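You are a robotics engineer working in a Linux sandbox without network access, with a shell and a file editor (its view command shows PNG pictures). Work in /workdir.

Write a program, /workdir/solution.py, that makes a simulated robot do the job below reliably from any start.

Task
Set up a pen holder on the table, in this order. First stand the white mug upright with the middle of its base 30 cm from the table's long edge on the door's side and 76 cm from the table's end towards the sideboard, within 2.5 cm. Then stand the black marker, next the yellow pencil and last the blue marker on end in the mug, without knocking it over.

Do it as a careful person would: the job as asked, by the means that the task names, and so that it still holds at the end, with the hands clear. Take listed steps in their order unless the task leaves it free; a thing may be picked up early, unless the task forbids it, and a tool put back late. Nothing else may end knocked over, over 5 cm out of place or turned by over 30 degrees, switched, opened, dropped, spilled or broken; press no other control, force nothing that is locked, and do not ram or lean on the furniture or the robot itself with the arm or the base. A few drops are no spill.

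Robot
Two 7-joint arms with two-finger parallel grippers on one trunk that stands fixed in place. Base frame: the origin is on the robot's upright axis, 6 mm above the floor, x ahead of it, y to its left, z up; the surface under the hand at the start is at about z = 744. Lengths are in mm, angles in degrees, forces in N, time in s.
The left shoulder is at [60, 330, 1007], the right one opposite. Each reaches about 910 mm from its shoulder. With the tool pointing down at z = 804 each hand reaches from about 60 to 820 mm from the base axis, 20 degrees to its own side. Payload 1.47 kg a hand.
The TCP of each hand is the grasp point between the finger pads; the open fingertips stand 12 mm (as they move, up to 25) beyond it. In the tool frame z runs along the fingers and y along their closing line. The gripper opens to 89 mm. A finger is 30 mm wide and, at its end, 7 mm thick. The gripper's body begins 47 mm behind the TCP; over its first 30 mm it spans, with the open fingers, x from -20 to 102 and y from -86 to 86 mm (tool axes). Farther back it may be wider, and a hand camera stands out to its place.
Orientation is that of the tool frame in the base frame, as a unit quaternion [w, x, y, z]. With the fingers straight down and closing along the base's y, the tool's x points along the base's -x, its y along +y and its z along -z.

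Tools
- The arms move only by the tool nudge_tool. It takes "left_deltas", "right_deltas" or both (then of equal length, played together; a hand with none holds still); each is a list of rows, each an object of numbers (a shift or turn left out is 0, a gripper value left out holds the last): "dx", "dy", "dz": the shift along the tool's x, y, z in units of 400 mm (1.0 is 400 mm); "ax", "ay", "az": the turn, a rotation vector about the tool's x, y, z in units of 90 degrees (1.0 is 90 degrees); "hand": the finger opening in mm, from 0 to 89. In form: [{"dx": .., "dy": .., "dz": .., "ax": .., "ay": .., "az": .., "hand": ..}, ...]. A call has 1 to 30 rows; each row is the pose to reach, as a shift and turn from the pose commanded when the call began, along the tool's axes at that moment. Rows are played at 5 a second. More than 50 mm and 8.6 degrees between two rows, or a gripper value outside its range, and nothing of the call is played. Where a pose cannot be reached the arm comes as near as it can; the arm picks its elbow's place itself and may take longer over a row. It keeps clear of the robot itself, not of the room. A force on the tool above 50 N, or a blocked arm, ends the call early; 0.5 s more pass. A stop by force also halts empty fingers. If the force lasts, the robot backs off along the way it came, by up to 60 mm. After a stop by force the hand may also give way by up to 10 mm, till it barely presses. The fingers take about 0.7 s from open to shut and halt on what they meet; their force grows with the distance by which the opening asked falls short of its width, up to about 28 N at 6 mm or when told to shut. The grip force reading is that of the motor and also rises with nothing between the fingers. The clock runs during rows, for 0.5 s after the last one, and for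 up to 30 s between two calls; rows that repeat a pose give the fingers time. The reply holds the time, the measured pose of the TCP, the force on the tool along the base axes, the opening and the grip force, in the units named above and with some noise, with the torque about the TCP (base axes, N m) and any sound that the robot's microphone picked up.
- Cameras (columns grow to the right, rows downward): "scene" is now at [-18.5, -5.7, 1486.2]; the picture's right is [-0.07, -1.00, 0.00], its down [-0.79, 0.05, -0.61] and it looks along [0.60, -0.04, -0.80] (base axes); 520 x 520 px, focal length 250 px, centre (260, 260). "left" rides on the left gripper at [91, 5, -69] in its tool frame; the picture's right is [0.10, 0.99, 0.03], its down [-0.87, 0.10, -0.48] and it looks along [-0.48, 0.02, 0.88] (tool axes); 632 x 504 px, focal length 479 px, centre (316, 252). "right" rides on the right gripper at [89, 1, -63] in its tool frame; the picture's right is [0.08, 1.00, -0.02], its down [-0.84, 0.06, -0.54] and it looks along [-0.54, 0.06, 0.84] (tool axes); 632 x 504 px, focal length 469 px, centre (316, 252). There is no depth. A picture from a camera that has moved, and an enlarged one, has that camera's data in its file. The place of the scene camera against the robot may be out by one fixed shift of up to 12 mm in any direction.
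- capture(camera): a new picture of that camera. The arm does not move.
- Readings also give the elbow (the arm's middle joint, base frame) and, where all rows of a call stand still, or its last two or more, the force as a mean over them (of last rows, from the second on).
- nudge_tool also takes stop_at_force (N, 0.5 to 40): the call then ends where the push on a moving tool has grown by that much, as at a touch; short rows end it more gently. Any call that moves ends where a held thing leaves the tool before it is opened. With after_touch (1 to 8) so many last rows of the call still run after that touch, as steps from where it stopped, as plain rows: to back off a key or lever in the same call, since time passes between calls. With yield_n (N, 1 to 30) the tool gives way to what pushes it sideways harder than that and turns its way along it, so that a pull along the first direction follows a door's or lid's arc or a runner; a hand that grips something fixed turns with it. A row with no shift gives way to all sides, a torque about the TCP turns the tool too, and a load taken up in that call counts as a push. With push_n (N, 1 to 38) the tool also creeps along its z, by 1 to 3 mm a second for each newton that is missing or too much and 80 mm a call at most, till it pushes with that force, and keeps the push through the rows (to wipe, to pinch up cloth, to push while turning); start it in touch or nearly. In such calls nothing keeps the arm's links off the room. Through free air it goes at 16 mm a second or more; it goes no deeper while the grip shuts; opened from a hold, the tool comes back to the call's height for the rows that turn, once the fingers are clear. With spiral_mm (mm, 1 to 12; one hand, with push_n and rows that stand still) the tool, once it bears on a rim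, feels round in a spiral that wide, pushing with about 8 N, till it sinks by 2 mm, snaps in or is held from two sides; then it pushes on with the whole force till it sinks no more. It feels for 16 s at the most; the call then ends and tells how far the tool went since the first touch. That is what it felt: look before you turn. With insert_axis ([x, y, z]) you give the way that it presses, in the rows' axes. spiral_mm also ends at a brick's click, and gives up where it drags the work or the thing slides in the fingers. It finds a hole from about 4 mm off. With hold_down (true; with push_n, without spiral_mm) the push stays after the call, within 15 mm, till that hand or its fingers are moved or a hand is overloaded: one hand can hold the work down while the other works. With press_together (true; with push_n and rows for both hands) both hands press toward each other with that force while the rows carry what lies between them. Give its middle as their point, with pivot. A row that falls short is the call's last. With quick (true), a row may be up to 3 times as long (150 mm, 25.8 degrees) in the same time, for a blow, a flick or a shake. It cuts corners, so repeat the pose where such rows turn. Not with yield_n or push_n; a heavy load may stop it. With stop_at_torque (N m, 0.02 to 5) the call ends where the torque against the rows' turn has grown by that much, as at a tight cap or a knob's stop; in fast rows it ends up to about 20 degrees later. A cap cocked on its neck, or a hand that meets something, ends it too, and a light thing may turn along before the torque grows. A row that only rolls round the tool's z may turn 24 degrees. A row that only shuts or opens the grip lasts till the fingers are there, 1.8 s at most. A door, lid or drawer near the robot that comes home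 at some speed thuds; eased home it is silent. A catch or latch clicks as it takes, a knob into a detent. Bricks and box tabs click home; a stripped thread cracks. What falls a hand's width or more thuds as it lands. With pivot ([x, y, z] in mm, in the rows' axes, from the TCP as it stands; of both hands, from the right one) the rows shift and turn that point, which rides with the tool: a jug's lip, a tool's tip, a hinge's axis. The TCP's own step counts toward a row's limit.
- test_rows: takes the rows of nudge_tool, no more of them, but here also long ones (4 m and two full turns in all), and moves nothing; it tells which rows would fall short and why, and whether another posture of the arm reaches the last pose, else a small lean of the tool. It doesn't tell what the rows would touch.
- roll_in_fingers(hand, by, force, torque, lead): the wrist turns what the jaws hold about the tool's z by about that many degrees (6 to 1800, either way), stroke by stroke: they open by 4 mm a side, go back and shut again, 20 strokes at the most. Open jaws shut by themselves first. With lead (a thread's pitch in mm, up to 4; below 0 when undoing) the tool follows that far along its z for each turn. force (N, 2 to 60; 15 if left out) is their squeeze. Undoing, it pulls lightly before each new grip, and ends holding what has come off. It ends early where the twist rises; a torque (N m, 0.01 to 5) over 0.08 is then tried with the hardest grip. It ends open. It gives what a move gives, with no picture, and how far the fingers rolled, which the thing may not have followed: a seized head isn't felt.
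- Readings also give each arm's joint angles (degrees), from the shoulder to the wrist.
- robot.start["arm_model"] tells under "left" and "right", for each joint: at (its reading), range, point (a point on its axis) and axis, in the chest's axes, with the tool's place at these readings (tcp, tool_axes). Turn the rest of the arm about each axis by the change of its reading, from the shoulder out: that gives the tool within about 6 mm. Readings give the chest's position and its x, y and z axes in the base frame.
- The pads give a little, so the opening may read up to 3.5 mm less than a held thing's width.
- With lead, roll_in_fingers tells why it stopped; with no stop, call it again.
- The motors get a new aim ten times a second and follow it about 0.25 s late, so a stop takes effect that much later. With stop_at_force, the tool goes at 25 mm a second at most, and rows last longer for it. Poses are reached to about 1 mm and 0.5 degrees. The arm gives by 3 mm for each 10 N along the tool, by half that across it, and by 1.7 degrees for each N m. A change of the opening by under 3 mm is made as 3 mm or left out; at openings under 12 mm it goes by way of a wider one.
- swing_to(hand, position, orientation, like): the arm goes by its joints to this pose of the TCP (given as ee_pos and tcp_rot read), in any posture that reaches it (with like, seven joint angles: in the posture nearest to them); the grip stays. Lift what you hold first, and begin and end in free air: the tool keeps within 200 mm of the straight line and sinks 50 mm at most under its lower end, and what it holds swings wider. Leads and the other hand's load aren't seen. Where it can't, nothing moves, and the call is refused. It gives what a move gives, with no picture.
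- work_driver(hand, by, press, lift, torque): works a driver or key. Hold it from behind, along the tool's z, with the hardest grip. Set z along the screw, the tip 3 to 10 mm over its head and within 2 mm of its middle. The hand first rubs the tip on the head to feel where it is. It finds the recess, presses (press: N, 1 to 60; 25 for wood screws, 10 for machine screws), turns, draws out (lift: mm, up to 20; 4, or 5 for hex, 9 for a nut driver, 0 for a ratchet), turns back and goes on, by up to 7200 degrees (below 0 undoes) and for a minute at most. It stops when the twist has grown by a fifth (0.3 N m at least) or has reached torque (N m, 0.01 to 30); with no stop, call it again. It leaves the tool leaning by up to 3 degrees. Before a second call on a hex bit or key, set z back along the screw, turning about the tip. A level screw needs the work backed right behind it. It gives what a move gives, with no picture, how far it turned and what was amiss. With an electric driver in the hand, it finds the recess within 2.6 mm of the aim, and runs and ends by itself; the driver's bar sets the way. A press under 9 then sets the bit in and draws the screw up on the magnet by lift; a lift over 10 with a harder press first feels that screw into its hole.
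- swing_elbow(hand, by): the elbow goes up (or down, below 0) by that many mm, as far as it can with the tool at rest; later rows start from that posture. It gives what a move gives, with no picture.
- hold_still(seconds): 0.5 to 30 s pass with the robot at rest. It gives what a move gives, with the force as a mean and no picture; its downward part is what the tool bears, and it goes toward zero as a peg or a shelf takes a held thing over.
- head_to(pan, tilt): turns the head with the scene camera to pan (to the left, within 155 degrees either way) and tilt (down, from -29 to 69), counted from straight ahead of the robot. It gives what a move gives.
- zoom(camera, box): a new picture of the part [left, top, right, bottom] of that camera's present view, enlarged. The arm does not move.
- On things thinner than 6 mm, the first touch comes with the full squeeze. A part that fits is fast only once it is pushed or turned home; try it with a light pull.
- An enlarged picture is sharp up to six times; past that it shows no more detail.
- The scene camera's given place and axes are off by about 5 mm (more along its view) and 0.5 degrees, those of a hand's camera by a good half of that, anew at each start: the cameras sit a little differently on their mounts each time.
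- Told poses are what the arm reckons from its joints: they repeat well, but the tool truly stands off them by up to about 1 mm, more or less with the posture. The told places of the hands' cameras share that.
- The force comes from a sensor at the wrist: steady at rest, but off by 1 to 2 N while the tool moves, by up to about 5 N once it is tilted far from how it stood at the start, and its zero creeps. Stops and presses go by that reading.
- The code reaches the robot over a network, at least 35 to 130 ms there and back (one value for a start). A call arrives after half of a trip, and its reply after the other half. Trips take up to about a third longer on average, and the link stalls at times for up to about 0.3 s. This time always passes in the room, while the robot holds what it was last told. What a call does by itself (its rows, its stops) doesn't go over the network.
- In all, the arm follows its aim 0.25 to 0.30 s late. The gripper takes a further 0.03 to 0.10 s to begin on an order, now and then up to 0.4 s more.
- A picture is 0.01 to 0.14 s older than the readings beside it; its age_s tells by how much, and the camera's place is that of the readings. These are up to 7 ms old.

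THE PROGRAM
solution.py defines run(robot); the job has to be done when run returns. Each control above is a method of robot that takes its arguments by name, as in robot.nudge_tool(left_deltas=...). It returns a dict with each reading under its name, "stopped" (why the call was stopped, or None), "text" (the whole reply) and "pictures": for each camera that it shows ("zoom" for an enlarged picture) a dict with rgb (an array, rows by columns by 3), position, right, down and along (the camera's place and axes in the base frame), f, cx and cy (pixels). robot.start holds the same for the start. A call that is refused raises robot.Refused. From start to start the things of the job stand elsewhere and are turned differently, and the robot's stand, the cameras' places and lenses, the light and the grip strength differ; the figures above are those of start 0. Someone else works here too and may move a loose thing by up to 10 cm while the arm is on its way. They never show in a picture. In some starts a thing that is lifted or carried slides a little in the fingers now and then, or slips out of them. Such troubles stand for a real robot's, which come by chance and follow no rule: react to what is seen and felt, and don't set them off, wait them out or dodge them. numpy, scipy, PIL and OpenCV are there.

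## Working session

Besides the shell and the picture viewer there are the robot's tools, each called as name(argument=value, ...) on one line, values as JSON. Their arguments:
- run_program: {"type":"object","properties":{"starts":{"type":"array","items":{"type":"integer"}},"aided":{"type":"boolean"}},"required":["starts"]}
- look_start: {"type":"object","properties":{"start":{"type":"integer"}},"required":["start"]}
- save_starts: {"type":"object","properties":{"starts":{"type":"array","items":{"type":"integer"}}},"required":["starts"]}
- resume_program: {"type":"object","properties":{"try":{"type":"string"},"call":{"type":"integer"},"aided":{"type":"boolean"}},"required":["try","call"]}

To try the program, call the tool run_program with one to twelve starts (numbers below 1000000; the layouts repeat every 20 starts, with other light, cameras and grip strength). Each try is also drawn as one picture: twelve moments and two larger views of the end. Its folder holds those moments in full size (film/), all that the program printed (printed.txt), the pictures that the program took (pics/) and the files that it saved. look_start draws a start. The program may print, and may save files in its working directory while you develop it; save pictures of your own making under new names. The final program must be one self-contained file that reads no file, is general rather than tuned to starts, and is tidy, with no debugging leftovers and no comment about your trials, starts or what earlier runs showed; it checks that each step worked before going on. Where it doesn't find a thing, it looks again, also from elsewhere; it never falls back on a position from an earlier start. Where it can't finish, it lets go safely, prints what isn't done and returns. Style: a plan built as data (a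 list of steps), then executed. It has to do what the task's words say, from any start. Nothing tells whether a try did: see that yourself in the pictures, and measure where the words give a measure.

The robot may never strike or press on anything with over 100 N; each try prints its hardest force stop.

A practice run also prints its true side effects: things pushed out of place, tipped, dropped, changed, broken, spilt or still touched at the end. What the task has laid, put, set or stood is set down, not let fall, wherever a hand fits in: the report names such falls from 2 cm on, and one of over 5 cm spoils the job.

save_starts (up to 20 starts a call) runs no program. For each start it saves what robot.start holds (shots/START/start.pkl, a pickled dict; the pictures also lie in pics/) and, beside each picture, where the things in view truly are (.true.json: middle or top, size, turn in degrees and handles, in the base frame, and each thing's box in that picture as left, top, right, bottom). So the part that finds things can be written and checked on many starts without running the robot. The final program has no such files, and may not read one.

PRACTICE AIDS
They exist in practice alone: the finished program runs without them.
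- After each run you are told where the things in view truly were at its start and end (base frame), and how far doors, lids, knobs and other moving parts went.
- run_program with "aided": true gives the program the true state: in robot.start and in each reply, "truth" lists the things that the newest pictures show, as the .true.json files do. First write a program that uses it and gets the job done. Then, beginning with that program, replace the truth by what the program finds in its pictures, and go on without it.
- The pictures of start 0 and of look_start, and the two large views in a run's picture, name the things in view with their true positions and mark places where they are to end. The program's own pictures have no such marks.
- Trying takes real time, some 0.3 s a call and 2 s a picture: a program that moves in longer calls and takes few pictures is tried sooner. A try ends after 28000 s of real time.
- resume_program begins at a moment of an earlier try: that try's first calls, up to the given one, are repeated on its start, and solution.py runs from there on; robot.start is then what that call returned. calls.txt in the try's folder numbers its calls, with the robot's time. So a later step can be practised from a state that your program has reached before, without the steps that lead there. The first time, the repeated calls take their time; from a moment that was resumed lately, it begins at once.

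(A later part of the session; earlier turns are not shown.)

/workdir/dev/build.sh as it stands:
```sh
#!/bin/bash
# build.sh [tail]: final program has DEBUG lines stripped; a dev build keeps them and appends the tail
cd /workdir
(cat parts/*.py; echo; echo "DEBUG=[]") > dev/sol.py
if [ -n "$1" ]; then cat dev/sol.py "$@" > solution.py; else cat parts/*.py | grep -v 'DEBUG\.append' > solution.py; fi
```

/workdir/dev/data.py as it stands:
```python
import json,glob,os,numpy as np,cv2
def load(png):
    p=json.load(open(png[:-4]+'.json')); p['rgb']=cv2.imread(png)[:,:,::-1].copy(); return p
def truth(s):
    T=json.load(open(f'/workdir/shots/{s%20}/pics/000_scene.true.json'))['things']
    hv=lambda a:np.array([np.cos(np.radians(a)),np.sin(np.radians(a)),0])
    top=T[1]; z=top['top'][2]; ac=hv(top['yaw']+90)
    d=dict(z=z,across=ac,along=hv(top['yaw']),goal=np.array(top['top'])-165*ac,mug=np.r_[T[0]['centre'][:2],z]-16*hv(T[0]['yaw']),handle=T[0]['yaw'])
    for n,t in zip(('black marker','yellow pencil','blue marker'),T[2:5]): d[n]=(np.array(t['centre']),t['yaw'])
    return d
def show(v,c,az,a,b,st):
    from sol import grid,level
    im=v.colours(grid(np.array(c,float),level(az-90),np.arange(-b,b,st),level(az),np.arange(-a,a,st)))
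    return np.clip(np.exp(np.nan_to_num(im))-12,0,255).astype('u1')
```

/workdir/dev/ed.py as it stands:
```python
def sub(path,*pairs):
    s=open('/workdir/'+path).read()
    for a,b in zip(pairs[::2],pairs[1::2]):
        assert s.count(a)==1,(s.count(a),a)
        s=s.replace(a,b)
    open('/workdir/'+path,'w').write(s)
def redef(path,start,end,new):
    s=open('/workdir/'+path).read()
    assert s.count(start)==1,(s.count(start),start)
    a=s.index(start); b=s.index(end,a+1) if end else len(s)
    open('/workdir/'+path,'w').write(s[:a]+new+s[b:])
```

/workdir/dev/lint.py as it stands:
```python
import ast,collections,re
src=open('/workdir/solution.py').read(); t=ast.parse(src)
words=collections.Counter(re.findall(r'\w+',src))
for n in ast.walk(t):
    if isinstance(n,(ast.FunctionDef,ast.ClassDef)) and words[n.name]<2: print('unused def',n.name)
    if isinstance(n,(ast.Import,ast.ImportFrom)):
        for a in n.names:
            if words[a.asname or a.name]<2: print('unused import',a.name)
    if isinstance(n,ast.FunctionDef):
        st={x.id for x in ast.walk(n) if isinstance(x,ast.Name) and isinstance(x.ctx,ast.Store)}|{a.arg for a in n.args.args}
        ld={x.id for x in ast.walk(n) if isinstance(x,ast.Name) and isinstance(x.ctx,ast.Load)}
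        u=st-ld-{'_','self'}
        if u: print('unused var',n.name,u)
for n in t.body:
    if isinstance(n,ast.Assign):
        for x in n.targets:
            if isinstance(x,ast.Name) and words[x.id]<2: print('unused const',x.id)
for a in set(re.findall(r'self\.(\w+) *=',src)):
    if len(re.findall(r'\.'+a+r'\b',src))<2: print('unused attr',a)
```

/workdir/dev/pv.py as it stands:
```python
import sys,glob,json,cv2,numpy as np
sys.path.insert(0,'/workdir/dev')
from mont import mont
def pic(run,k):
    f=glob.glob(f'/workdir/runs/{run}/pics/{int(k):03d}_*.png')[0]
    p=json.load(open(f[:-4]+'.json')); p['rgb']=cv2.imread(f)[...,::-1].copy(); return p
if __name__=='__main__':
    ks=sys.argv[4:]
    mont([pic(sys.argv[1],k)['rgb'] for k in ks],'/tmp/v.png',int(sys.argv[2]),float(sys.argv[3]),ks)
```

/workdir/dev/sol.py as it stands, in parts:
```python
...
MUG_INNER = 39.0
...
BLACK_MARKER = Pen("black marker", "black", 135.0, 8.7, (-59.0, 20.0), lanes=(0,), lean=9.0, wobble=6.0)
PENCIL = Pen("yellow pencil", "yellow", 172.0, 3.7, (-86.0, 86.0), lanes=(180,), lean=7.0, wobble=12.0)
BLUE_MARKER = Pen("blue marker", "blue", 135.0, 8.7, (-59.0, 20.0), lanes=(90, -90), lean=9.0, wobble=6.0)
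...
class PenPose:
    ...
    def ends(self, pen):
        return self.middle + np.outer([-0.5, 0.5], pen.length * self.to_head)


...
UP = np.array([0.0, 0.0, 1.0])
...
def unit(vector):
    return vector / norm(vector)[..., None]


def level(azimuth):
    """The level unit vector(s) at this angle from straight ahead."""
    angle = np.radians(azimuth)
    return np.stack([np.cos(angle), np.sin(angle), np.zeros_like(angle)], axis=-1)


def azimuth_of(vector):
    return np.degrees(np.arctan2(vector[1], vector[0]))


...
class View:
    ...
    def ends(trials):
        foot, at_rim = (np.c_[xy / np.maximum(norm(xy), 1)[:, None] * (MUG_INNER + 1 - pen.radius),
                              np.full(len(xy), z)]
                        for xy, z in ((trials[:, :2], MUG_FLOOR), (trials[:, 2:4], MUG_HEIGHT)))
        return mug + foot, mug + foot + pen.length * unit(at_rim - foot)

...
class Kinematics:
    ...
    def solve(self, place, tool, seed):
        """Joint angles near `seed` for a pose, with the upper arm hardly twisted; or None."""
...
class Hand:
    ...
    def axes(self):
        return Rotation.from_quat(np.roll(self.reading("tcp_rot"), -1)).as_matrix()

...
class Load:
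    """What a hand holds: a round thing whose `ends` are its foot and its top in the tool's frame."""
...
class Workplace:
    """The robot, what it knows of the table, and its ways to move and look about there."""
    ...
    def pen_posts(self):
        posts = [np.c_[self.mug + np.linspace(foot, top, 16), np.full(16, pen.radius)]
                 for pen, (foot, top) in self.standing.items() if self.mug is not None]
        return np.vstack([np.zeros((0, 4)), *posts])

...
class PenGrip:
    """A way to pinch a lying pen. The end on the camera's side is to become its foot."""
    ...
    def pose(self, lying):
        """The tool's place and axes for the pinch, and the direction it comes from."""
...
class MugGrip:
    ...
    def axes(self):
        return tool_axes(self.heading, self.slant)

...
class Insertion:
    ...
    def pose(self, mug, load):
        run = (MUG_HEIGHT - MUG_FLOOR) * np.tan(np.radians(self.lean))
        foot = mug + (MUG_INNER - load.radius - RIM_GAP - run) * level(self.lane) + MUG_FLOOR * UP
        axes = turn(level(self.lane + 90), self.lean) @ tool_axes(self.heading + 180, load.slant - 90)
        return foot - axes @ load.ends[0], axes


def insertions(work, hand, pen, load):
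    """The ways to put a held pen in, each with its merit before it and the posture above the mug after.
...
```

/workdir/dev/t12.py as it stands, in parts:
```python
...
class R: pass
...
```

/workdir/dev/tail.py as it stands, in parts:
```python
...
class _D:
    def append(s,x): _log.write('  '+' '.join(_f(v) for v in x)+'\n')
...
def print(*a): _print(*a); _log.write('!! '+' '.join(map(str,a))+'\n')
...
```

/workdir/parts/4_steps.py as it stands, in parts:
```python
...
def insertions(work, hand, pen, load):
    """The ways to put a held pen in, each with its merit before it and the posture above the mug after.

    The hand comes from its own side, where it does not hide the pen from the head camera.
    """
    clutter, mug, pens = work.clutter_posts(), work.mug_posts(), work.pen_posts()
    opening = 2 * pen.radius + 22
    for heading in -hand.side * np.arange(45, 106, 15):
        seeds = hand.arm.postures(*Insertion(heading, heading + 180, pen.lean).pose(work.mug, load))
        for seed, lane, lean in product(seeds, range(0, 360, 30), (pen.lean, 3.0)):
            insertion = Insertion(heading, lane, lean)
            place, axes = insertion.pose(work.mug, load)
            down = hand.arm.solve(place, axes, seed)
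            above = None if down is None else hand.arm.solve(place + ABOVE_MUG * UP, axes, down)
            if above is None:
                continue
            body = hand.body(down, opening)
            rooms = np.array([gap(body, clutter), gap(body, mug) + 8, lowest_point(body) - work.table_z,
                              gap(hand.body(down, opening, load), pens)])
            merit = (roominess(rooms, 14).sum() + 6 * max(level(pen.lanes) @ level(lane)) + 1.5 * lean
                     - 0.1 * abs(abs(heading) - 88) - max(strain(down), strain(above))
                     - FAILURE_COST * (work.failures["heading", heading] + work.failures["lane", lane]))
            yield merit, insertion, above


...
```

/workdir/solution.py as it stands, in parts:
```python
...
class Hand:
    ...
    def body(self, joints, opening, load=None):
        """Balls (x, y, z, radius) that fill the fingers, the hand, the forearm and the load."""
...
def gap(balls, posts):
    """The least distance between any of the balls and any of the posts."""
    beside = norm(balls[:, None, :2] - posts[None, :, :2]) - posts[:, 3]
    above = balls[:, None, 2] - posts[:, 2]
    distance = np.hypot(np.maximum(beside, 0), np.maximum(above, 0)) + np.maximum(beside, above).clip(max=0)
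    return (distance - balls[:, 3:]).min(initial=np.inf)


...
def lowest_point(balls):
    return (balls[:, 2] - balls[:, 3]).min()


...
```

run_program(starts=[41,43,45,52,54,56], aided=true)

```text
start 41: the program ran to its end; ended at 323 s after 209 calls; force stops 0; side effects: none; picture: runs/028_start41/film.png
truly, at the start (base frame, mm): enamel mug middle [584.0, -281.0, 787.0], turned 8.0 degrees; table top top [857.0, -148.0, 747.0], turned -97.0 degrees; marker pen middle [477.0, 144.0, 756.0], turned 83.0 degrees; pencil middle [621.0, 145.0, 751.0], turned 25.0 degrees; marker pen middle [556.0, -24.0, 756.0], turned 171.0 degrees; dial middle [729.0, -281.0, 795.0], turned to 0.0 degrees (shut 0.0, open 355.0); long gas lighter middle [614.0, -513.0, 758.0], turned -97.0 degrees; lighter gas slide middle [633.0, -489.0, 770.0], slid to 0.1 (shut 0.0, open 12.0); lighter trigger middle [615.0, -493.0, 757.0], slid to -0.0 (shut 0.0, open 8.0)
truly, at the end (base frame, mm): enamel mug middle [710.0, -124.0, 787.0], turned 0.0 degrees; table top top [857.0, -148.0, 747.0], turned -97.0 degrees; marker pen middle [718.0, -110.0, 819.0], turned 34.0 degrees; pencil middle [659.0, -125.0, 836.0], turned 176.0 degrees; marker pen middle [696.0, -153.0, 819.0], turned -91.0 degrees; ruler middle [465.0, -604.0, 748.0], turned -97.0 degrees
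truly, parts that move: dial turns from 0 (shut) to 355 (open) degrees: 0 at the start, 0 to 0 on the way, 0 at the end; lighter gas slide slides from 0 (shut) to 12 (open) mm: 0.1 at the start, 0.1 to 0.1 on the way, 0.1 at the end; lighter trigger slides from 0 (shut) to 8 (open) mm: -0 at the start, -0 to -0 on the way, -0 at the end; kitchen scale tare button slides from 0 (shut) to 2 (open) mm: -0 at the start, -0 to -0 on the way, -0 at the end; red strip turns from 0 (shut) to -41 (open) degrees: 0 at the start, 0 to 0 on the way, 0 at the end; red strip turns from 0 (shut) to -41 (open) degrees: 1.1 at the start, 1.1 to 1.1 on the way, 1.1 at the end; red strip turns from 0 (shut) to -41 (open) degrees: 0.7 at the start, 0.7 to 0.7 on the way, 0.7 at the end; red strip turns from 0 (shut) to -41 (open) degrees: 1.1 at the start, 1.1 to 1.1 on the way, 1.1 at the end
The pen holder is set up.

start 43: the program ran to its end; ended at 362 s after 213 calls; force stops 0; side effects: none; picture: runs/028_start43/film.png
truly, at the start (base frame, mm): enamel mug middle [415.0, -98.0, 796.0], turned -8.0 degrees; table top top [814.0, -24.0, 756.0], turned -92.0 degrees; marker pen middle [615.0, 155.0, 766.0], turned 1.0 degrees; pencil middle [479.0, 220.0, 760.0], turned 166.0 degrees; marker pen middle [516.0, 40.0, 766.0], turned -45.0 degrees; sanding block middle [637.0, 438.0, 771.0], turned -43.0 degrees; pliers middle [736.0, 282.0, 764.0], turned -18.0 degrees
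truly, at the end (base frame, mm): enamel mug middle [664.0, -23.0, 796.0], turned -10.0 degrees; marker pen middle [676.0, -23.0, 828.0], turned 178.0 degrees; pencil middle [614.0, -21.0, 846.0], turned 180.0 degrees; marker pen middle [634.0, -45.0, 828.0], turned 61.0 degrees; ruler middle [464.0, -514.0, 758.0], turned -92.0 degrees; lid middle [673.0, -721.0, 966.0], turned -82.0 degrees; safety goggles middle [648.0, 638.0, 796.0], turned -75.0 degrees
truly, parts that move: lighter trigger slides from 0 (shut) to 8 (open) mm: -0 at the start, -0 to -0 on the way, -0 at the end; lighter gas slide slides from 0 (shut) to 12 (open) mm: 0.1 at the start, 0.1 to 0.1 on the way, 0.1 at the end; kitchen scale tare button slides from 0 (shut) to 2 (open) mm: -0 at the start, -0 to -0 on the way, -0 at the end; dial turns from 0 (shut) to 355 (open) degrees: 0 at the start, 0 to 0 on the way, 0 at the end; red strip turns from 0 (shut) to -41 (open) degrees: -0.2 at the start, -0.2 to -0.2 on the way, -0.2 at the end; red strip turns from 0 (shut) to -41 (open) degrees: -0.2 at the start, -0.2 to -0.2 on the way, -0.2 at the end; red strip turns from 0 (shut) to -41 (open) degrees: -0.2 at the start, -0.2 to -0.2 on the way, -0.2 at the end; red strip turns from 0 (shut) to -41 (open) degrees: -0.2 at the start, -0.2 to -0.2 on the way, -0.2 at the end
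The pen holder is set up.

start 45: the program ran to its end; ended at 325 s after 211 calls; force stops 0; side effects: none; picture: runs/028_start45/film.png
truly, at the start (base frame, mm): enamel mug middle [565.0, -303.0, 793.0], turned -10.0 degrees; table top top [846.0, -138.0, 753.0], turned -96.0 degrees; marker pen middle [416.0, -63.0, 762.0], turned 76.0 degrees; pencil middle [598.0, 256.0, 757.0], turned 13.0 degrees; marker pen middle [446.0, -366.0, 762.0], turned -102.0 degrees
truly, at the end (base frame, mm): enamel mug middle [698.0, -124.0, 793.0], turned -14.0 degrees; table top top [846.0, -138.0, 753.0], turned -96.0 degrees; marker pen middle [705.0, -104.0, 824.0], turned 62.0 degrees; pencil middle [649.0, -123.0, 842.0], turned -15.0 degrees; marker pen middle [672.0, -146.0, 824.0], turned -108.0 degrees; ruler middle [489.0, -560.0, 754.0], turned -123.0 degrees; snuffer cup middle [578.0, -725.0, 801.0], turned -67.0 degrees; lid middle [649.0, -831.0, 963.0], turned -73.0 degrees
truly, parts that move: lighter trigger slides from 0 (shut) to 8 (open) mm: -0 at the start, -0 to -0 on the way, -0 at the end; lighter gas slide slides from 0 (shut) to 12 (open) mm: 0.1 at the start, 0.1 to 0.1 on the way, 0.1 at the end; dial turns from 0 (shut) to 355 (open) degrees: 0 at the start, 0 to 0 on the way, 0 at the end; red strip turns from 0 (shut) to -41 (open) degrees: 0.7 at the start, 0.7 to 0.7 on the way, 0.7 at the end; red strip turns from 0 (shut) to -41 (open) degrees: 0.3 at the start, 0.3 to 0.3 on the way, 0.3 at the end; red strip turns from 0 (shut) to -41 (open) degrees: 0.5 at the start, 0.5 to 0.5 on the way, 0.5 at the end; red strip turns from 0 (shut) to -41 (open) degrees: 0 at the start, 0 to 0 on the way, 0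 at the end; red strip turns from 0 (shut) to -41 (open) degrees: 0 at the start, 0 to 0 on the way, 0 at the end
The pen holder is set up.

start 52: the program ran to its end; ended at 326 s after 213 calls; force stops 0; side effects: none; picture: runs/028_start52/film.png
truly, at the start (base frame, mm): enamel mug middle [686.0, -159.0, 786.0], turned -12.0 degrees; table top top [871.0, 39.0, 746.0], turned -90.0 degrees; marker pen middle [511.0, 387.0, 755.0], turned 21.0 degrees; pencil middle [497.0, 232.0, 750.0], turned -35.0 degrees; marker pen middle [452.0, -53.0, 755.0], turned -90.0 degrees; lid middle [746.0, -660.0, 956.0], turned -80.0 degrees; water bottle middle [746.0, -660.0, 853.0], turned -80.0 degrees; snuffer cup middle [717.0, -560.0, 790.0], turned -90.0 degrees; ruler middle [550.0, -416.0, 748.0], turned -105.0 degrees
truly, at the end (base frame, mm): enamel mug middle [721.0, 36.0, 786.0], turned -15.0 degrees; marker pen middle [736.0, 41.0, 818.0], turned -178.0 degrees; pencil middle [672.0, 40.0, 836.0], turned -179.0 degrees; marker pen middle [693.0, 17.0, 818.0], turned -121.0 degrees; ruler middle [550.0, -416.0, 748.0], turned -105.0 degrees
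truly, parts that move: dial turns from 0 (shut) to 355 (open) degrees: 0 at the start, 0 to 0 on the way, 0 at the end; lighter trigger slides from 0 (shut) to 8 (open) mm: -0 at the start, -0 to -0 on the way, -0 at the end; lighter gas slide slides from 0 (shut) to 12 (open) mm: 0.1 at the start, 0.1 to 0.1 on the way, 0.1 at the end; red strip turns from 0 (shut) to -41 (open) degrees: -0.2 at the start, -0.2 to -0.2 on the way, -0.2 at the end; red strip turns from 0 (shut) to -41 (open) degrees: -0.2 at the start, -0.2 to -0.2 on the way, -0.2 at the end; red strip turns from 0 (shut) to -41 (open) degrees: -0.2 at the start, -0.2 to -0.2 on the way, -0.2 at the end; red strip turns from 0 (shut) to -41 (open) degrees: -0.2 at the start, -0.2 to -0.2 on the way, -0.2 at the end; B-marked fuel tab turns from 0 (shut) to 100 (open) degrees: 0 at the start, 0 to 0 on the way, 0 at the end
The pen holder is set up.

start 54: the program ran to its end; ended at 360 s after 234 calls; force stops 0; side effects: none; picture: runs/028_start54/film.png
truly, at the start (base frame, mm): enamel mug middle [558.0, -280.0, 793.0], turned 9.0 degrees; table top top [868.0, -19.0, 753.0], turned -89.0 degrees; marker pen middle [778.0, 145.0, 762.0], turned 36.0 degrees; pencil middle [513.0, 149.0, 756.0], turned -95.0 degrees; marker pen middle [449.0, -237.0, 762.0], turned 105.0 degrees
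truly, at the end (base frame, mm): enamel mug middle [720.0, -19.0, 793.0], turned 4.0 degrees; marker pen middle [734.0, -21.0, 824.0], turned -179.0 degrees; pencil middle [669.0, -21.0, 842.0], turned 179.0 degrees; marker pen middle [691.0, -44.0, 824.0], turned -128.0 degrees; ruler middle [570.0, -537.0, 754.0], turned -67.0 degrees
truly, parts that move: dial turns from 0 (shut) to 355 (open) degrees: 0 at the start, 0 to 0 on the way, 0 at the end; lighter trigger slides from 0 (shut) to 8 (open) mm: -0 at the start, -0 to -0 on the way, -0 at the end; lighter gas slide slides from 0 (shut) to 12 (open) mm: 0.1 at the start, 0.1 to 0.1 on the way, 0.1 at the end; red strip turns from 0 (shut) to -41 (open) degrees: 0 at the start, 0 to 0 on the way, 0 at the end; red strip turns from 0 (shut) to -40 (open) degrees: 0 at the start, 0 to 0 on the way, 0 at the end; red strip turns from 0 (shut) to -40 (open) degrees: 0 at the start, 0 to 0 on the way, 0 at the end; red strip turns from 0 (shut) to -41 (open) degrees: 1.1 at the start, 1.1 to 1.1 on the way, 1.1 at the end; B-marked fuel tab turns from 0 (shut) to 100 (open) degrees: 0 at the start, 0 to 0 on the way, 0 at the end
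Setback: the yellow pencil is not to be seen under the hand.
The pen holder is set up.

start 56: the program ran to its end; ended at 447 s after 276 calls; force stops 0; side effects: none; picture: runs/028_start56/film.png
truly, at the start (base frame, mm): enamel mug middle [442.0, -286.0, 782.0], turned -18.0 degrees; table top top [831.0, -47.0, 742.0], turned -93.0 degrees; marker pen middle [742.0, 89.0, 751.0], turned -102.0 degrees; pencil middle [444.0, 351.0, 746.0], turned 49.0 degrees; marker pen middle [521.0, -62.0, 751.0], turned 74.0 degrees; lighter trigger middle [587.0, -435.0, 752.0], slid to -0.0 (shut 0.0, open 8.0); long gas lighter middle [579.0, -454.0, 752.0], turned -117.0 degrees; lighter gas slide middle [606.0, -437.0, 765.0], slid to 0.1 (shut 0.0, open 12.0); ruler middle [454.0, -527.0, 743.0], turned -119.0 degrees
truly, at the end (base frame, mm): enamel mug middle [682.0, -41.0, 782.0], turned -20.0 degrees; table top top [831.0, -47.0, 742.0], turned -93.0 degrees; marker pen middle [667.0, -19.0, 805.0], turned -38.0 degrees; pencil middle [641.0, -20.0, 817.0], turned 127.0 degrees; marker pen middle [652.0, -43.0, 803.0], turned 157.0 degrees; ruler middle [454.0, -527.0, 743.0], turned -119.0 degrees; lid middle [673.0, -739.0, 952.0], turned -83.0 degrees
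truly, parts that move: lighter trigger slides from 0 (shut) to 8 (open) mm: -0 at the start, -0 to -0 on the way, -0 at the end; lighter gas slide slides from 0 (shut) to 12 (open) mm: 0.1 at the start, 0.1 to 0.1 on the way, 0.1 at the end; dial turns from 0 (shut) to 355 (open) degrees: 0 at the start, 0 to 0 on the way, 0 at the end; red strip turns from 0 (shut) to -41 (open) degrees: -0.2 at the start, -0.2 to -0.2 on the way, -0.2 at the end; red strip turns from 0 (shut) to -41 (open) degrees: -0.2 at the start, -0.2 to -0.2 on the way, -0.2 at the end; red strip turns from 0 (shut) to -41 (open) degrees: -0.2 at the start, -0.2 to -0.2 on the way, -0.2 at the end; red strip turns from 0 (shut) to -41 (open) degrees: -0.2 at the start, -0.2 to -0.2 on the way, -0.2 at the end; B-marked fuel tab turns from 0 (shut) to 100 (open) degrees: 0 at the start, 0 to 0 on the way, 0 at the end
Setback: the yellow pencil has slipped out of the fingers.
Setback: the blue marker has slipped out of the fingers.
The pen holder is set up.
```

```bash
cd /workdir && python dev/sumr.py 028; grep -h '  ease' runs/028_*/log.txt | grep -v 'ease 0 0' | tr '\n' ';'; echo; grep -n -E 'Setback|  insert|  floor|standing|heldfit|ease' runs/028_start56/log.txt | cut -c1-140; awk '/^  (pengrip)/{l=$0;next} {if(l!="")print l; l=""}' runs/028_start56/log.txt; cat dev/mugz.py; ls runs/028_start56/pics/*.png | wc -l
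```

```text
028_start41 mugerr2.0 m138@30 | m138@30 p171@-178 | m138@30 p171@-178 m137@-86  
      -90/30/9 a-0.4 s92/92 f2. | -90/180/7 a0.2 s91/91 f0.1 | 75/270/9 a1.7 s77/76 f1.2   
028_start43 mugerr2.4 m137@-6 | m137@-6 p172@-179 | m137@-6 p172@-179 m138@-120  
      90/0/9 a0.9 s68/68 f0.3 | 90/180/7 a2.2 s92/94 f-2.9 | 90/240/9 a-0.8 s79/79 f1.3   
028_start45 mugerr4.1 m137@36 | m137@36 p171@-175 | m137@36 p171@-175 m136@-112  
      -90/30/9 a-1.2 s91/90 f-1.5 | -90/180/7 a-0.2 s92/91 f-0.9 | 90/240/9 a0.8 s91/91 f-1.8   
028_start52 mugerr1.8 m137@2 | m137@2 p172@-180 | m137@2 p172@-180 m138@-118  
      -90/0/9 a0.2 s81/81 f2.2 | -90/180/7 a0.7 s91/91 f0.2 | 90/240/9 a0.5 s81/81 f-0.7   
028_start54 mugerr1.9 m136@-2 | m136@-2 p172@180 | m136@-2 p172@-179 m137@-119  
      -90/0/9 a-0.1 s79/79 f1.4 | -90/180/7 a-0.9 s91/92 f-2.6 | 90/240/9 a1.5 s79/78 f0.9   
028_start56 mugerr2.6 m137@-5 | m137@-5 p172@-176 | m123@90 p144@149 m122@-153  
      -90/0/9 a0.4 s81/81 f2.2 | -75/180/7 a-0.6 s88/89 f-1.2 | -60/240/9 a0.9 s59/59 f0.8  POSTURE REFUSED
  ease 112.28 112.28;  ease 106.10 112.97;  ease 112.28 112.28;  ease 108.42 111.72;  ease 112.29 112.29;  ease 109.38 110.06;  ease 112.28 112.27;  ease 110.83 109.29;  ease 112.28 112.28;  ease 112.28 112.28;  ease 108.75 113.68;  ease 112.27 112.27;  ease 111.17 112.27;  ease 109.32 109.82;  ease 109.89 113.07;
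297:  ease 0 0
319:  insert -90 0/9 [12. 49. -0. 64. 68. 73. 82.]
335:  heldfit [[0.4, -3.3, -4.1], [0.5, -3.3, -4.1]] 0.81 0.81
339:  floor [0.  0.3 2.2]
415:  standing black marker 0.80 0.73 [20. -1.  4.] [ 40.  -1. 137.]
493:  ease 112.27 112.27
514:  insert -90 180/7 [16. 24. -0. 97. 74. 61. 60.]
521:!! Setback: the yellow pencil has slipped out of the fingers.
586:  standing black marker 0.76 0.75 [15. -3.  4.] [ 42.  -0. 136.]
607:  standing yellow pencil 0.24 0.00 [24.  8.  4.] [-82.   4. 139.]
648:  ease 111.17 112.27
667:  insert -75 180/7 [ 21.  17.  -0. 108.  88.  44.  57.]
678:  heldfit [[-0.6, -8.0, -1.9], [-0.6, -8.2, -1.9]] 0.88 0.89
682:  floor [-0.7 -0.6 -1.2]
759:  standing black marker 0.71 0.72 [14.  3.  4.] [ 41.  -1. 136.]
797:  standing yellow pencil 0.79 0.98 [-24.  -2.   4.] [-52.   2. 174.]
844:  ease 109.32 109.82
868:!! Setback: the blue marker has slipped out of the fingers.
937:  standing black marker 0.74 0.72 [14.  3.  4.] [ 41.  -1. 136.]
975:  standing yellow pencil 0.82 0.94 [-31.  -0.   4.] [-37.   0. 176.]
995:  standing blue marker 0.59 0.00 [15.  2.  4.] [ 40.  -1. 137.]
1020:  ease 109.89 113.07
1044:  insert -60 240/9 [ 32.  23.   0. 103.  98.  20.  60.]
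1056:  heldfit [[0.9, -1.2, -3.3], [0.9, -1.3, -3.1]] 0.59 0.59
1060:  floor [ 0.1 -0.2  0.8]
1131:  standing black marker 0.80 0.50 [29. -8.  4.] [-30.  41. 115.]
1169:  standing yellow pencil 0.74 1.00 [ -1. -19.   4.] [-55.  58. 148.]
1210:  standing blue marker 0.68 0.97 [ 11. -19.   4.] [-42.  17. 123.]
  pengrip left 1 22.00 27 7 88.47 18.38 [   8.   62.    0.   58.   32.   59. -112.]
  pengrip left -1 22.00 27 0 123.34 21.46 [ -16.   27.    0.  114.   16.   62. -158.]
  pengrip left -1 22.00 27 0 100.29 24.21 [ 20.  25.   0. 126.  70.   9. -86.]
  pengrip left -1 22.00 27 0 19.10 28.39 [  29.   36.    0.  104.   42.   42. -109.]
  pengrip left -1 22.00 27 0 30.69 26.64 [  29.   35.    0.  105.   42.   42. -110.]
import sys,glob,json,cv2,numpy as np
sys.path.insert(0,'/workdir/dev')
from pv import pic
rows=[]
for a in sys.argv[1:]:
    run,lo,hi=a.split(':'); F=sorted(glob.glob(f'/workdir/runs/{run}/pics/*.png')); K=[]
    for i,f in enumerate(F):
        if f.endswith('zoom.png') and F[i-1].endswith('scene.png') and not (i+1<len(F) and F[i+1].endswith('zoom.png')): K.append(int(f.split('/')[-1][:3]))
    print(run,K); T=[]
    for k in K[int(lo):int(hi) or None]:
        im=pic(run,k)['rgb']; n=im.shape[0]; im=cv2.resize(im[int(.08*n):int(.88*n),int(.15*n):int(.85*n)],(210,240),interpolation=cv2.INTER_AREA); cv2.putText(im,f'{run[-2:]}:{k}',(3,14),0,.45,(0,255,0),1); T.append(im)
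    while len(T)%6: T.append(T[0]*0)
    rows+=[np.hstack(T[i:i+6]) for i in range(0,len(T),6)]
cv2.imwrite('/tmp/v.png',np.vstack(rows)[...,::-1])
92
```

```bash
cd /workdir && sed -n '1044,1080p' runs/028_start56/log.txt | grep -v -E '^  (mug|bar|width)' | cut -c1-250; python dev/mugz.py 028_start56:-4:0
```

```text
  insert -60 240/9 [ 32.  23.   0. 103.  98.  20.  60.]
  route left 200 3 18.10 34.00
247 t410.3 swing_to left [532.6, -16.6, 1015.7] w19.2 F[-0.7, 2.0, 0.6] q[ 24.  17.   4.  92.  27.  68. -89.]
248 t412.2 swing_to left [569.3, -27.0, 1015.9] w19.2 F[0.9, 3.0, 0.8] q[ 26.  14.   0. 102.  44.  50. -34.]
249 t414.1 swing_to left [605.8, -38.6, 1015.8] w19.2 F[2.2, 3.8, 0.6] q[ 28.  14.  -0. 106.  64.  34.  19.]
250 t416.3 swing_to left [641.8, -49.5, 1016.0] w19.2 F[3.1, 4.1, 0.3] q[ 32.  19.   0. 103.  86.  20.  72.]
251 t417.4 swing_to left [642.6, -49.7, 968.2] w19.2 F[3.0, 4.2, 0.5] q[ 30.  23.   2. 103.  97.  20.  60.]
252 t417.4 capture  scene view78 TRUE ena[682, -41, 782]y-20h80 mar[697, -38, 813]y-172h137 pen[632, -38, 831]y165h172 mar[656, -61, 923]y-121h138
253 t417.4 zoom  zoom view79 TRUE ena[682, -41, 782]y-20h80 mar[697, -38, 813]y-172h137 pen[632, -38, 831]y165h172 mar[655, -61, 923]y-120h138
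  heldfit [[0.9, -1.2, -3.3], [0.9, -1.3, -3.1]] 0.59 0.59
254 t419.5 nudge_tool left [641.1, -48.8, 956.9] w19.2 F[3.2, 4.4, 0.3] q[ 30.  24.   2. 103. 100.  20.  57.]
255 t426.1 nudge_tool left [642.3, -49.8, 867.6] w19.2 F[3.0, 4.3, 0.5] q[ 29.  33.   2. 101. 117.  23.  38.]
256 t428.8 nudge_tool left [642.2, -49.5, 858.4] w19.2 F[2.9, 4.1, 1.0] q[ 29.  34.   2. 101. 119.  24.  36.] STOP touch
  floor [ 0.1 -0.2  0.8]
257 t428.8 capture  scene view80 TRUE ena[682, -41, 782]y-20h80 mar[697, -38, 813]y-172h137 pen[633, -36, 831]y157h172 mar[656, -61, 813]y-121h137
258 t428.8 zoom  zoom view81 TRUE ena[682, -41, 782]y-20h80 mar[697, -38, 813]y-172h137 pen[633, -36, 831]y157h172 mar[656, -61, 813]y-121h137
259 t430.7 nudge_tool left [642.2, -49.5, 858.4] w23.2 F[3.0, 4.3, 0.6] q[ 29.  34.   2. 101. 119.  24.  36.]
260 t432.1 nudge_tool left [637.8, -51.8, 857.6] w38.0 F[3.2, 4.3, 0.5] q[ 30.  34.   2. 102. 120.  23.  35.]
261 t434.2 nudge_tool left [612.6, -14.5, 877.9] w38.0 F[3.1, 4.2, 0.6] q[ 27.  25.   2. 112. 119.  26.  34.]
262 t435.6 nudge_tool left [601.2, 1.9, 957.8] w38.0 F[3.0, 4.3, 0.3] q[ 26.  14.   3. 117. 105.  23.  50.]
  route left 0 2 38.70 33.31
263 t437.5 swing_to left [610.3, -4.5, 967.4] w38.0 F[1.9, 3.2, 0.4] q[ 26.  17.  -1. 107.  57.  35.  17.]
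264 t439.4 swing_to left [619.8, -10.7, 977.5] w38.0 F[1.2, 1.3, -0.2] q[33. 21. -2. 96.  4. 42. -5.]
265 t441.0 nudge_tool left [619.7, -10.8, 977.6] w88.8 F[0.9, 1.3, 0.1] q[33. 21. -2. 96.  4. 42. -4.]
266 t441.0 capture  left view82 TRUE ena[682, -41, 782]y-20h80 mar[667, -19, 805]y-38h123 pen[641, -20, 817]y127h144 mar[652, -43, 803]y157h122
  route left 0 3 49.06 53.01
267 t443.3 swing_to left [506.5, 193.0, 1002.2] w88.8 F[0.8, 0.5, -0.4] q[ 17. -12.   1. 129.  -2.  49.  13.]
268 t444.7 swing_to left [393.0, 396.5, 1027.4] w88.8 F[0.2, 0.5, 0.1] q[-11. -34.  -0. 139.   0.  67.  11.]
028_start56 [65, 100, 132, 138, 152, 184, 208, 213, 227, 261, 290, 295, 308]
```

View /tmp/v.png

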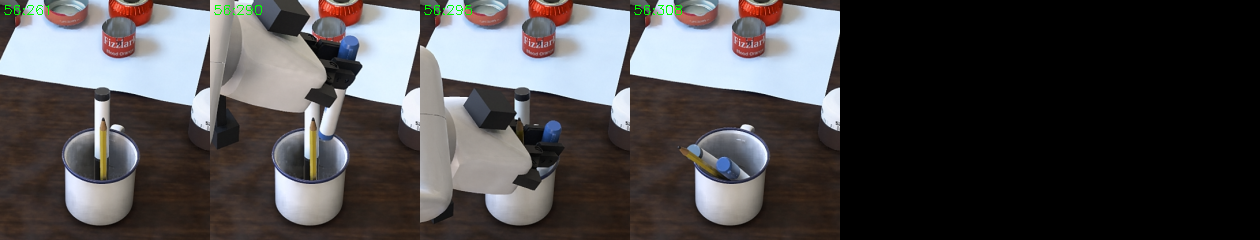

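```bash
cd /workdir && python - <<'E'
import sys; sys.path.insert(0,'dev')
from ed import sub
sub('parts/4_steps.py','''            body = hand.body(down, opening)
            rooms = np.array([gap(body, clutter), gap(body, mug) + 8, lowest_point(body) - work.table_z,
                              gap(hand.body(down, opening, load), pens)])
''','''            opened, shut = hand.body(down, 2 * pen.radius + 22), hand.body(down, 0, load)
            rooms = np.array([gap(opened, clutter), gap(opened, mug) + 8, lowest_point(opened) - work.table_z,
                              min(gap(opened, pens), gap(shut, pens))])
''','''    opening = 2 * pen.radius + 22
''','')
E
dev/build.sh; python dev/lint.py; awk 'length>110' solution.py; dev/build.sh dev/tail.py; cat dev/t28.py
```

```text
import sys,pickle,time,numpy as np
sys.path.insert(0,'/workdir/dev')
import sol
from sol import *
from data import truth
from t12 import R,put
from multiprocessing import Pool
np.set_printoptions(precision=0,suppress=True)
def job(a):
    s,U=a; Pen.unsteadiness=U
    rb=R(); rb.start=pickle.load(open(f'/workdir/shots/{s}/start.pkl','rb')); rng=np.random.default_rng(s); out=[]; T=truth(s)
    for it in range(4):
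        w=Workplace(rb); w.table_z=T['z']; w.across=T['across']; w.goal=T['goal']; w.mug=w.goal.copy(); w.handle=rng.uniform(-30,30)
        w.clutter=Clutter(w.goal-300*w.across-760*np.cross(UP,w.across),w.across); pen=PENS[it%2]
        while True:
            m=w.beside_goal(rng.uniform(-265,60),rng.uniform(-300,420))
            if norm(m-w.goal)>140: break
        ly=PenPose(m+pen.radius*UP,level(rng.uniform(0,360)))
        try:
            g,above=plan_pen_grip(w,pen,ly); h=g.hand; d=sol.DEBUG[-1]
            p,a,b=g.pose(ly); put(h,h.arm.solve(p,a,above),2*pen.radius)
            ends=h.in_tool(ly.ends(pen))*[1,0,1]; h.load=Load(pen.name,ends[::-1] if g.head_is_foot else ends,pen.radius)
            put(h,h.arm.solve(p+45*UP,a,above),2*pen.radius); room=99
            if g.fit_for_mug: I,ab=plan_insertion(w,h,pen); w.route(h,ab); room=sol.DEBUG[-1][-1]
            out.append((g.head_is_foot,g.fit_for_mug,g.slant,abs(g.roll),min(d[6],99),strain(d[8]),room))
        except Setback as e: print(e)
        sol.DEBUG.clear()
    return out
for U in (0,5,10,16):
    O=np.array(sum(Pool(2).map(job,[(s,U) for s in range(20)]),[]))
    print(U,'head down',O[:,0].sum(),'of',len(O),'relay',(1-O[:,1]).sum(),dict(Counter(O[:,2].tolist())),dict(Counter(O[:,3].tolist())),'room',np.sort(O[:,4])[:5],'strain',np.sort(O[:,5])[-8:],'route',np.sort(O[:,6])[:4])
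```

```bash
cd /workdir && cat > dev/t33.py <<'E'
import sys,pickle,time,numpy as np
sys.path.insert(0,'/workdir/dev')
import sol
from sol import *
from data import truth
from t12 import R,put
from multiprocessing import Pool
def stand(pen,az,foot):
    f=foot*level(float(az))+4*UP; r=(MUG_INNER+1-pen.radius)*level(float(az))+80*UP
    return np.array([f,f+pen.length*unit(r-f)])
def job(s):
    rb=R(); rb.start=pickle.load(open(f'/workdir/shots/{s}/start.pkl','rb')); T=truth(s); out=[]
    for ab,ap,fp in ((0,180,24),(30,180,24),(-30,180,24),(0,180,31),(0,150,24),(0,215,24),(0,180,-30)):
        w=Workplace(rb); w.table_z=T['z']; w.across=T['across']; w.goal=T['goal']; w.mug=w.goal.copy(); w.handle=0.
        w.standing={BLACK_MARKER:stand(BLACK_MARKER,ab,15),PENCIL:stand(PENCIL,ap,fp)}; line=f'{s:2} b{ab:3} p{ap}/{fp:3}:'
        for h in w.hands:
            pen=BLUE_MARKER; ly=PenPose(np.zeros(3),level(0.)); p,a,_=PenGrip(pen,h,False,22.,27,0).pose(ly); load=Load('x',(ly.ends(pen)-p)@a,pen.radius)
            m,I,above=max(insertions(w,h,pen,load),key=lambda x:x[0]); place,axes=I.pose(w.mug,load); q=h.arm.solve(place,axes,above)
            sh=lambda b,d:b+np.r_[d,0]; back=-level(azimuth_of(axes[:,2])); P=w.pen_posts()
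            g1=min(gap(sh(h.body(q,17,load),z*UP),P) for z in range(0,110,5))
            side=6*(level(float(I.lane))@axes[:,1])*axes[:,1]
            g2=min(gap(sh(h.body(q,38),side+t*(45*back+20*UP)),P) for t in np.linspace(0,1,10))
            line+=f'   {h.name[0]} {I.heading:4}/{I.lane:3}/{I.lean:.0f} m{m:5.1f} in{g1:3.0f} out{g2:3.0f}'
        out.append(line)
    return out
for o in Pool(2).map(job,[16,1,2]): print('\n'.join(o))
E
python dev/t33.py
```

```text
16 b  0 p180/ 24:   l  -90/120/9 m110.9 in 10 out 18   r   90/240/9 m110.9 in 10 out 18
16 b 30 p180/ 24:   l  -90/120/9 m107.5 in  7 out 18   r   90/270/9 m111.8 in 12 out 29
16 b-30 p180/ 24:   l  -90/ 90/9 m113.8 in 12 out 29   r   90/240/9 m107.5 in  7 out 18
16 b  0 p180/ 31:   l  -90/120/9 m113.0 in 12 out 18   r   90/240/9 m113.0 in 12 out 18
16 b  0 p150/ 24:   l  -90/ 90/9 m108.3 in  7 out  9   r   90/240/9 m113.0 in 12 out 32
16 b  0 p215/ 24:   l  -90/120/9 m113.0 in 12 out 32   r  105/270/9 m105.4 in  7 out  9
16 b  0 p180/-30:   l  -90/ 90/9 m106.5 in  5 out 22   r   90/270/3 m104.7 in 12 out 19
 1 b  0 p180/ 24:   l  -90/120/9 m110.9 in 10 out 18   r   90/240/9 m110.9 in 10 out 18
 1 b 30 p180/ 24:   l  -90/120/9 m107.5 in  7 out 18   r   90/270/9 m113.8 in 13 out 28
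 1 b-30 p180/ 24:   l  -90/ 90/9 m113.8 in 12 out 29   r   90/240/9 m107.5 in  7 out 18
 1 b  0 p180/ 31:   l  -90/120/9 m113.0 in 12 out 18   r   90/240/9 m113.0 in 12 out 18
 1 b  0 p150/ 24:   l  -90/ 90/9 m108.3 in  7 out  9   r   90/240/9 m113.0 in 12 out 32
 1 b  0 p215/ 24:   l  -90/120/9 m113.0 in 12 out 32   r  105/270/9 m106.8 in  7 out  9
 1 b  0 p180/-30:   l  -90/ 90/9 m106.5 in  5 out 22   r   90/270/9 m106.5 in  5 out 22
 2 b  0 p180/ 24:   l  -90/120/9 m110.9 in 10 out 18   r   90/240/9 m110.9 in 10 out 18
 2 b 30 p180/ 24:   l  -90/120/9 m107.5 in  7 out 18   r   90/270/9 m113.8 in 12 out 29
 2 b-30 p180/ 24:   l  -90/ 90/9 m113.8 in 12 out 29   r   90/240/9 m107.5 in  7 out 18
 2 b  0 p180/ 31:   l  -90/120/9 m113.0 in 12 out 18   r   90/240/9 m113.0 in 12 out 18
 2 b  0 p150/ 24:   l  -90/ 90/9 m108.3 in  7 out  9   r   90/240/9 m113.0 in 12 out 32
 2 b  0 p215/ 24:   l  -90/120/9 m113.0 in 12 out 32   r   90/270/9 m106.6 in  7 out  6
 2 b  0 p180/-30:   l  -90/ 90/9 m106.5 in  5 out 22   r   90/270/9 m106.5 in  5 out 22
```

```bash
cd /workdir && dev/build.sh && python dev/lint.py; awk 'length>110' solution.py; grep -c DEBUG solution.py; python -c "import solution"; rm -rf __pycache__; wc -l solution.py; cp solution.py dev/good_029.py
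```

```text
0
1673 solution.py
```

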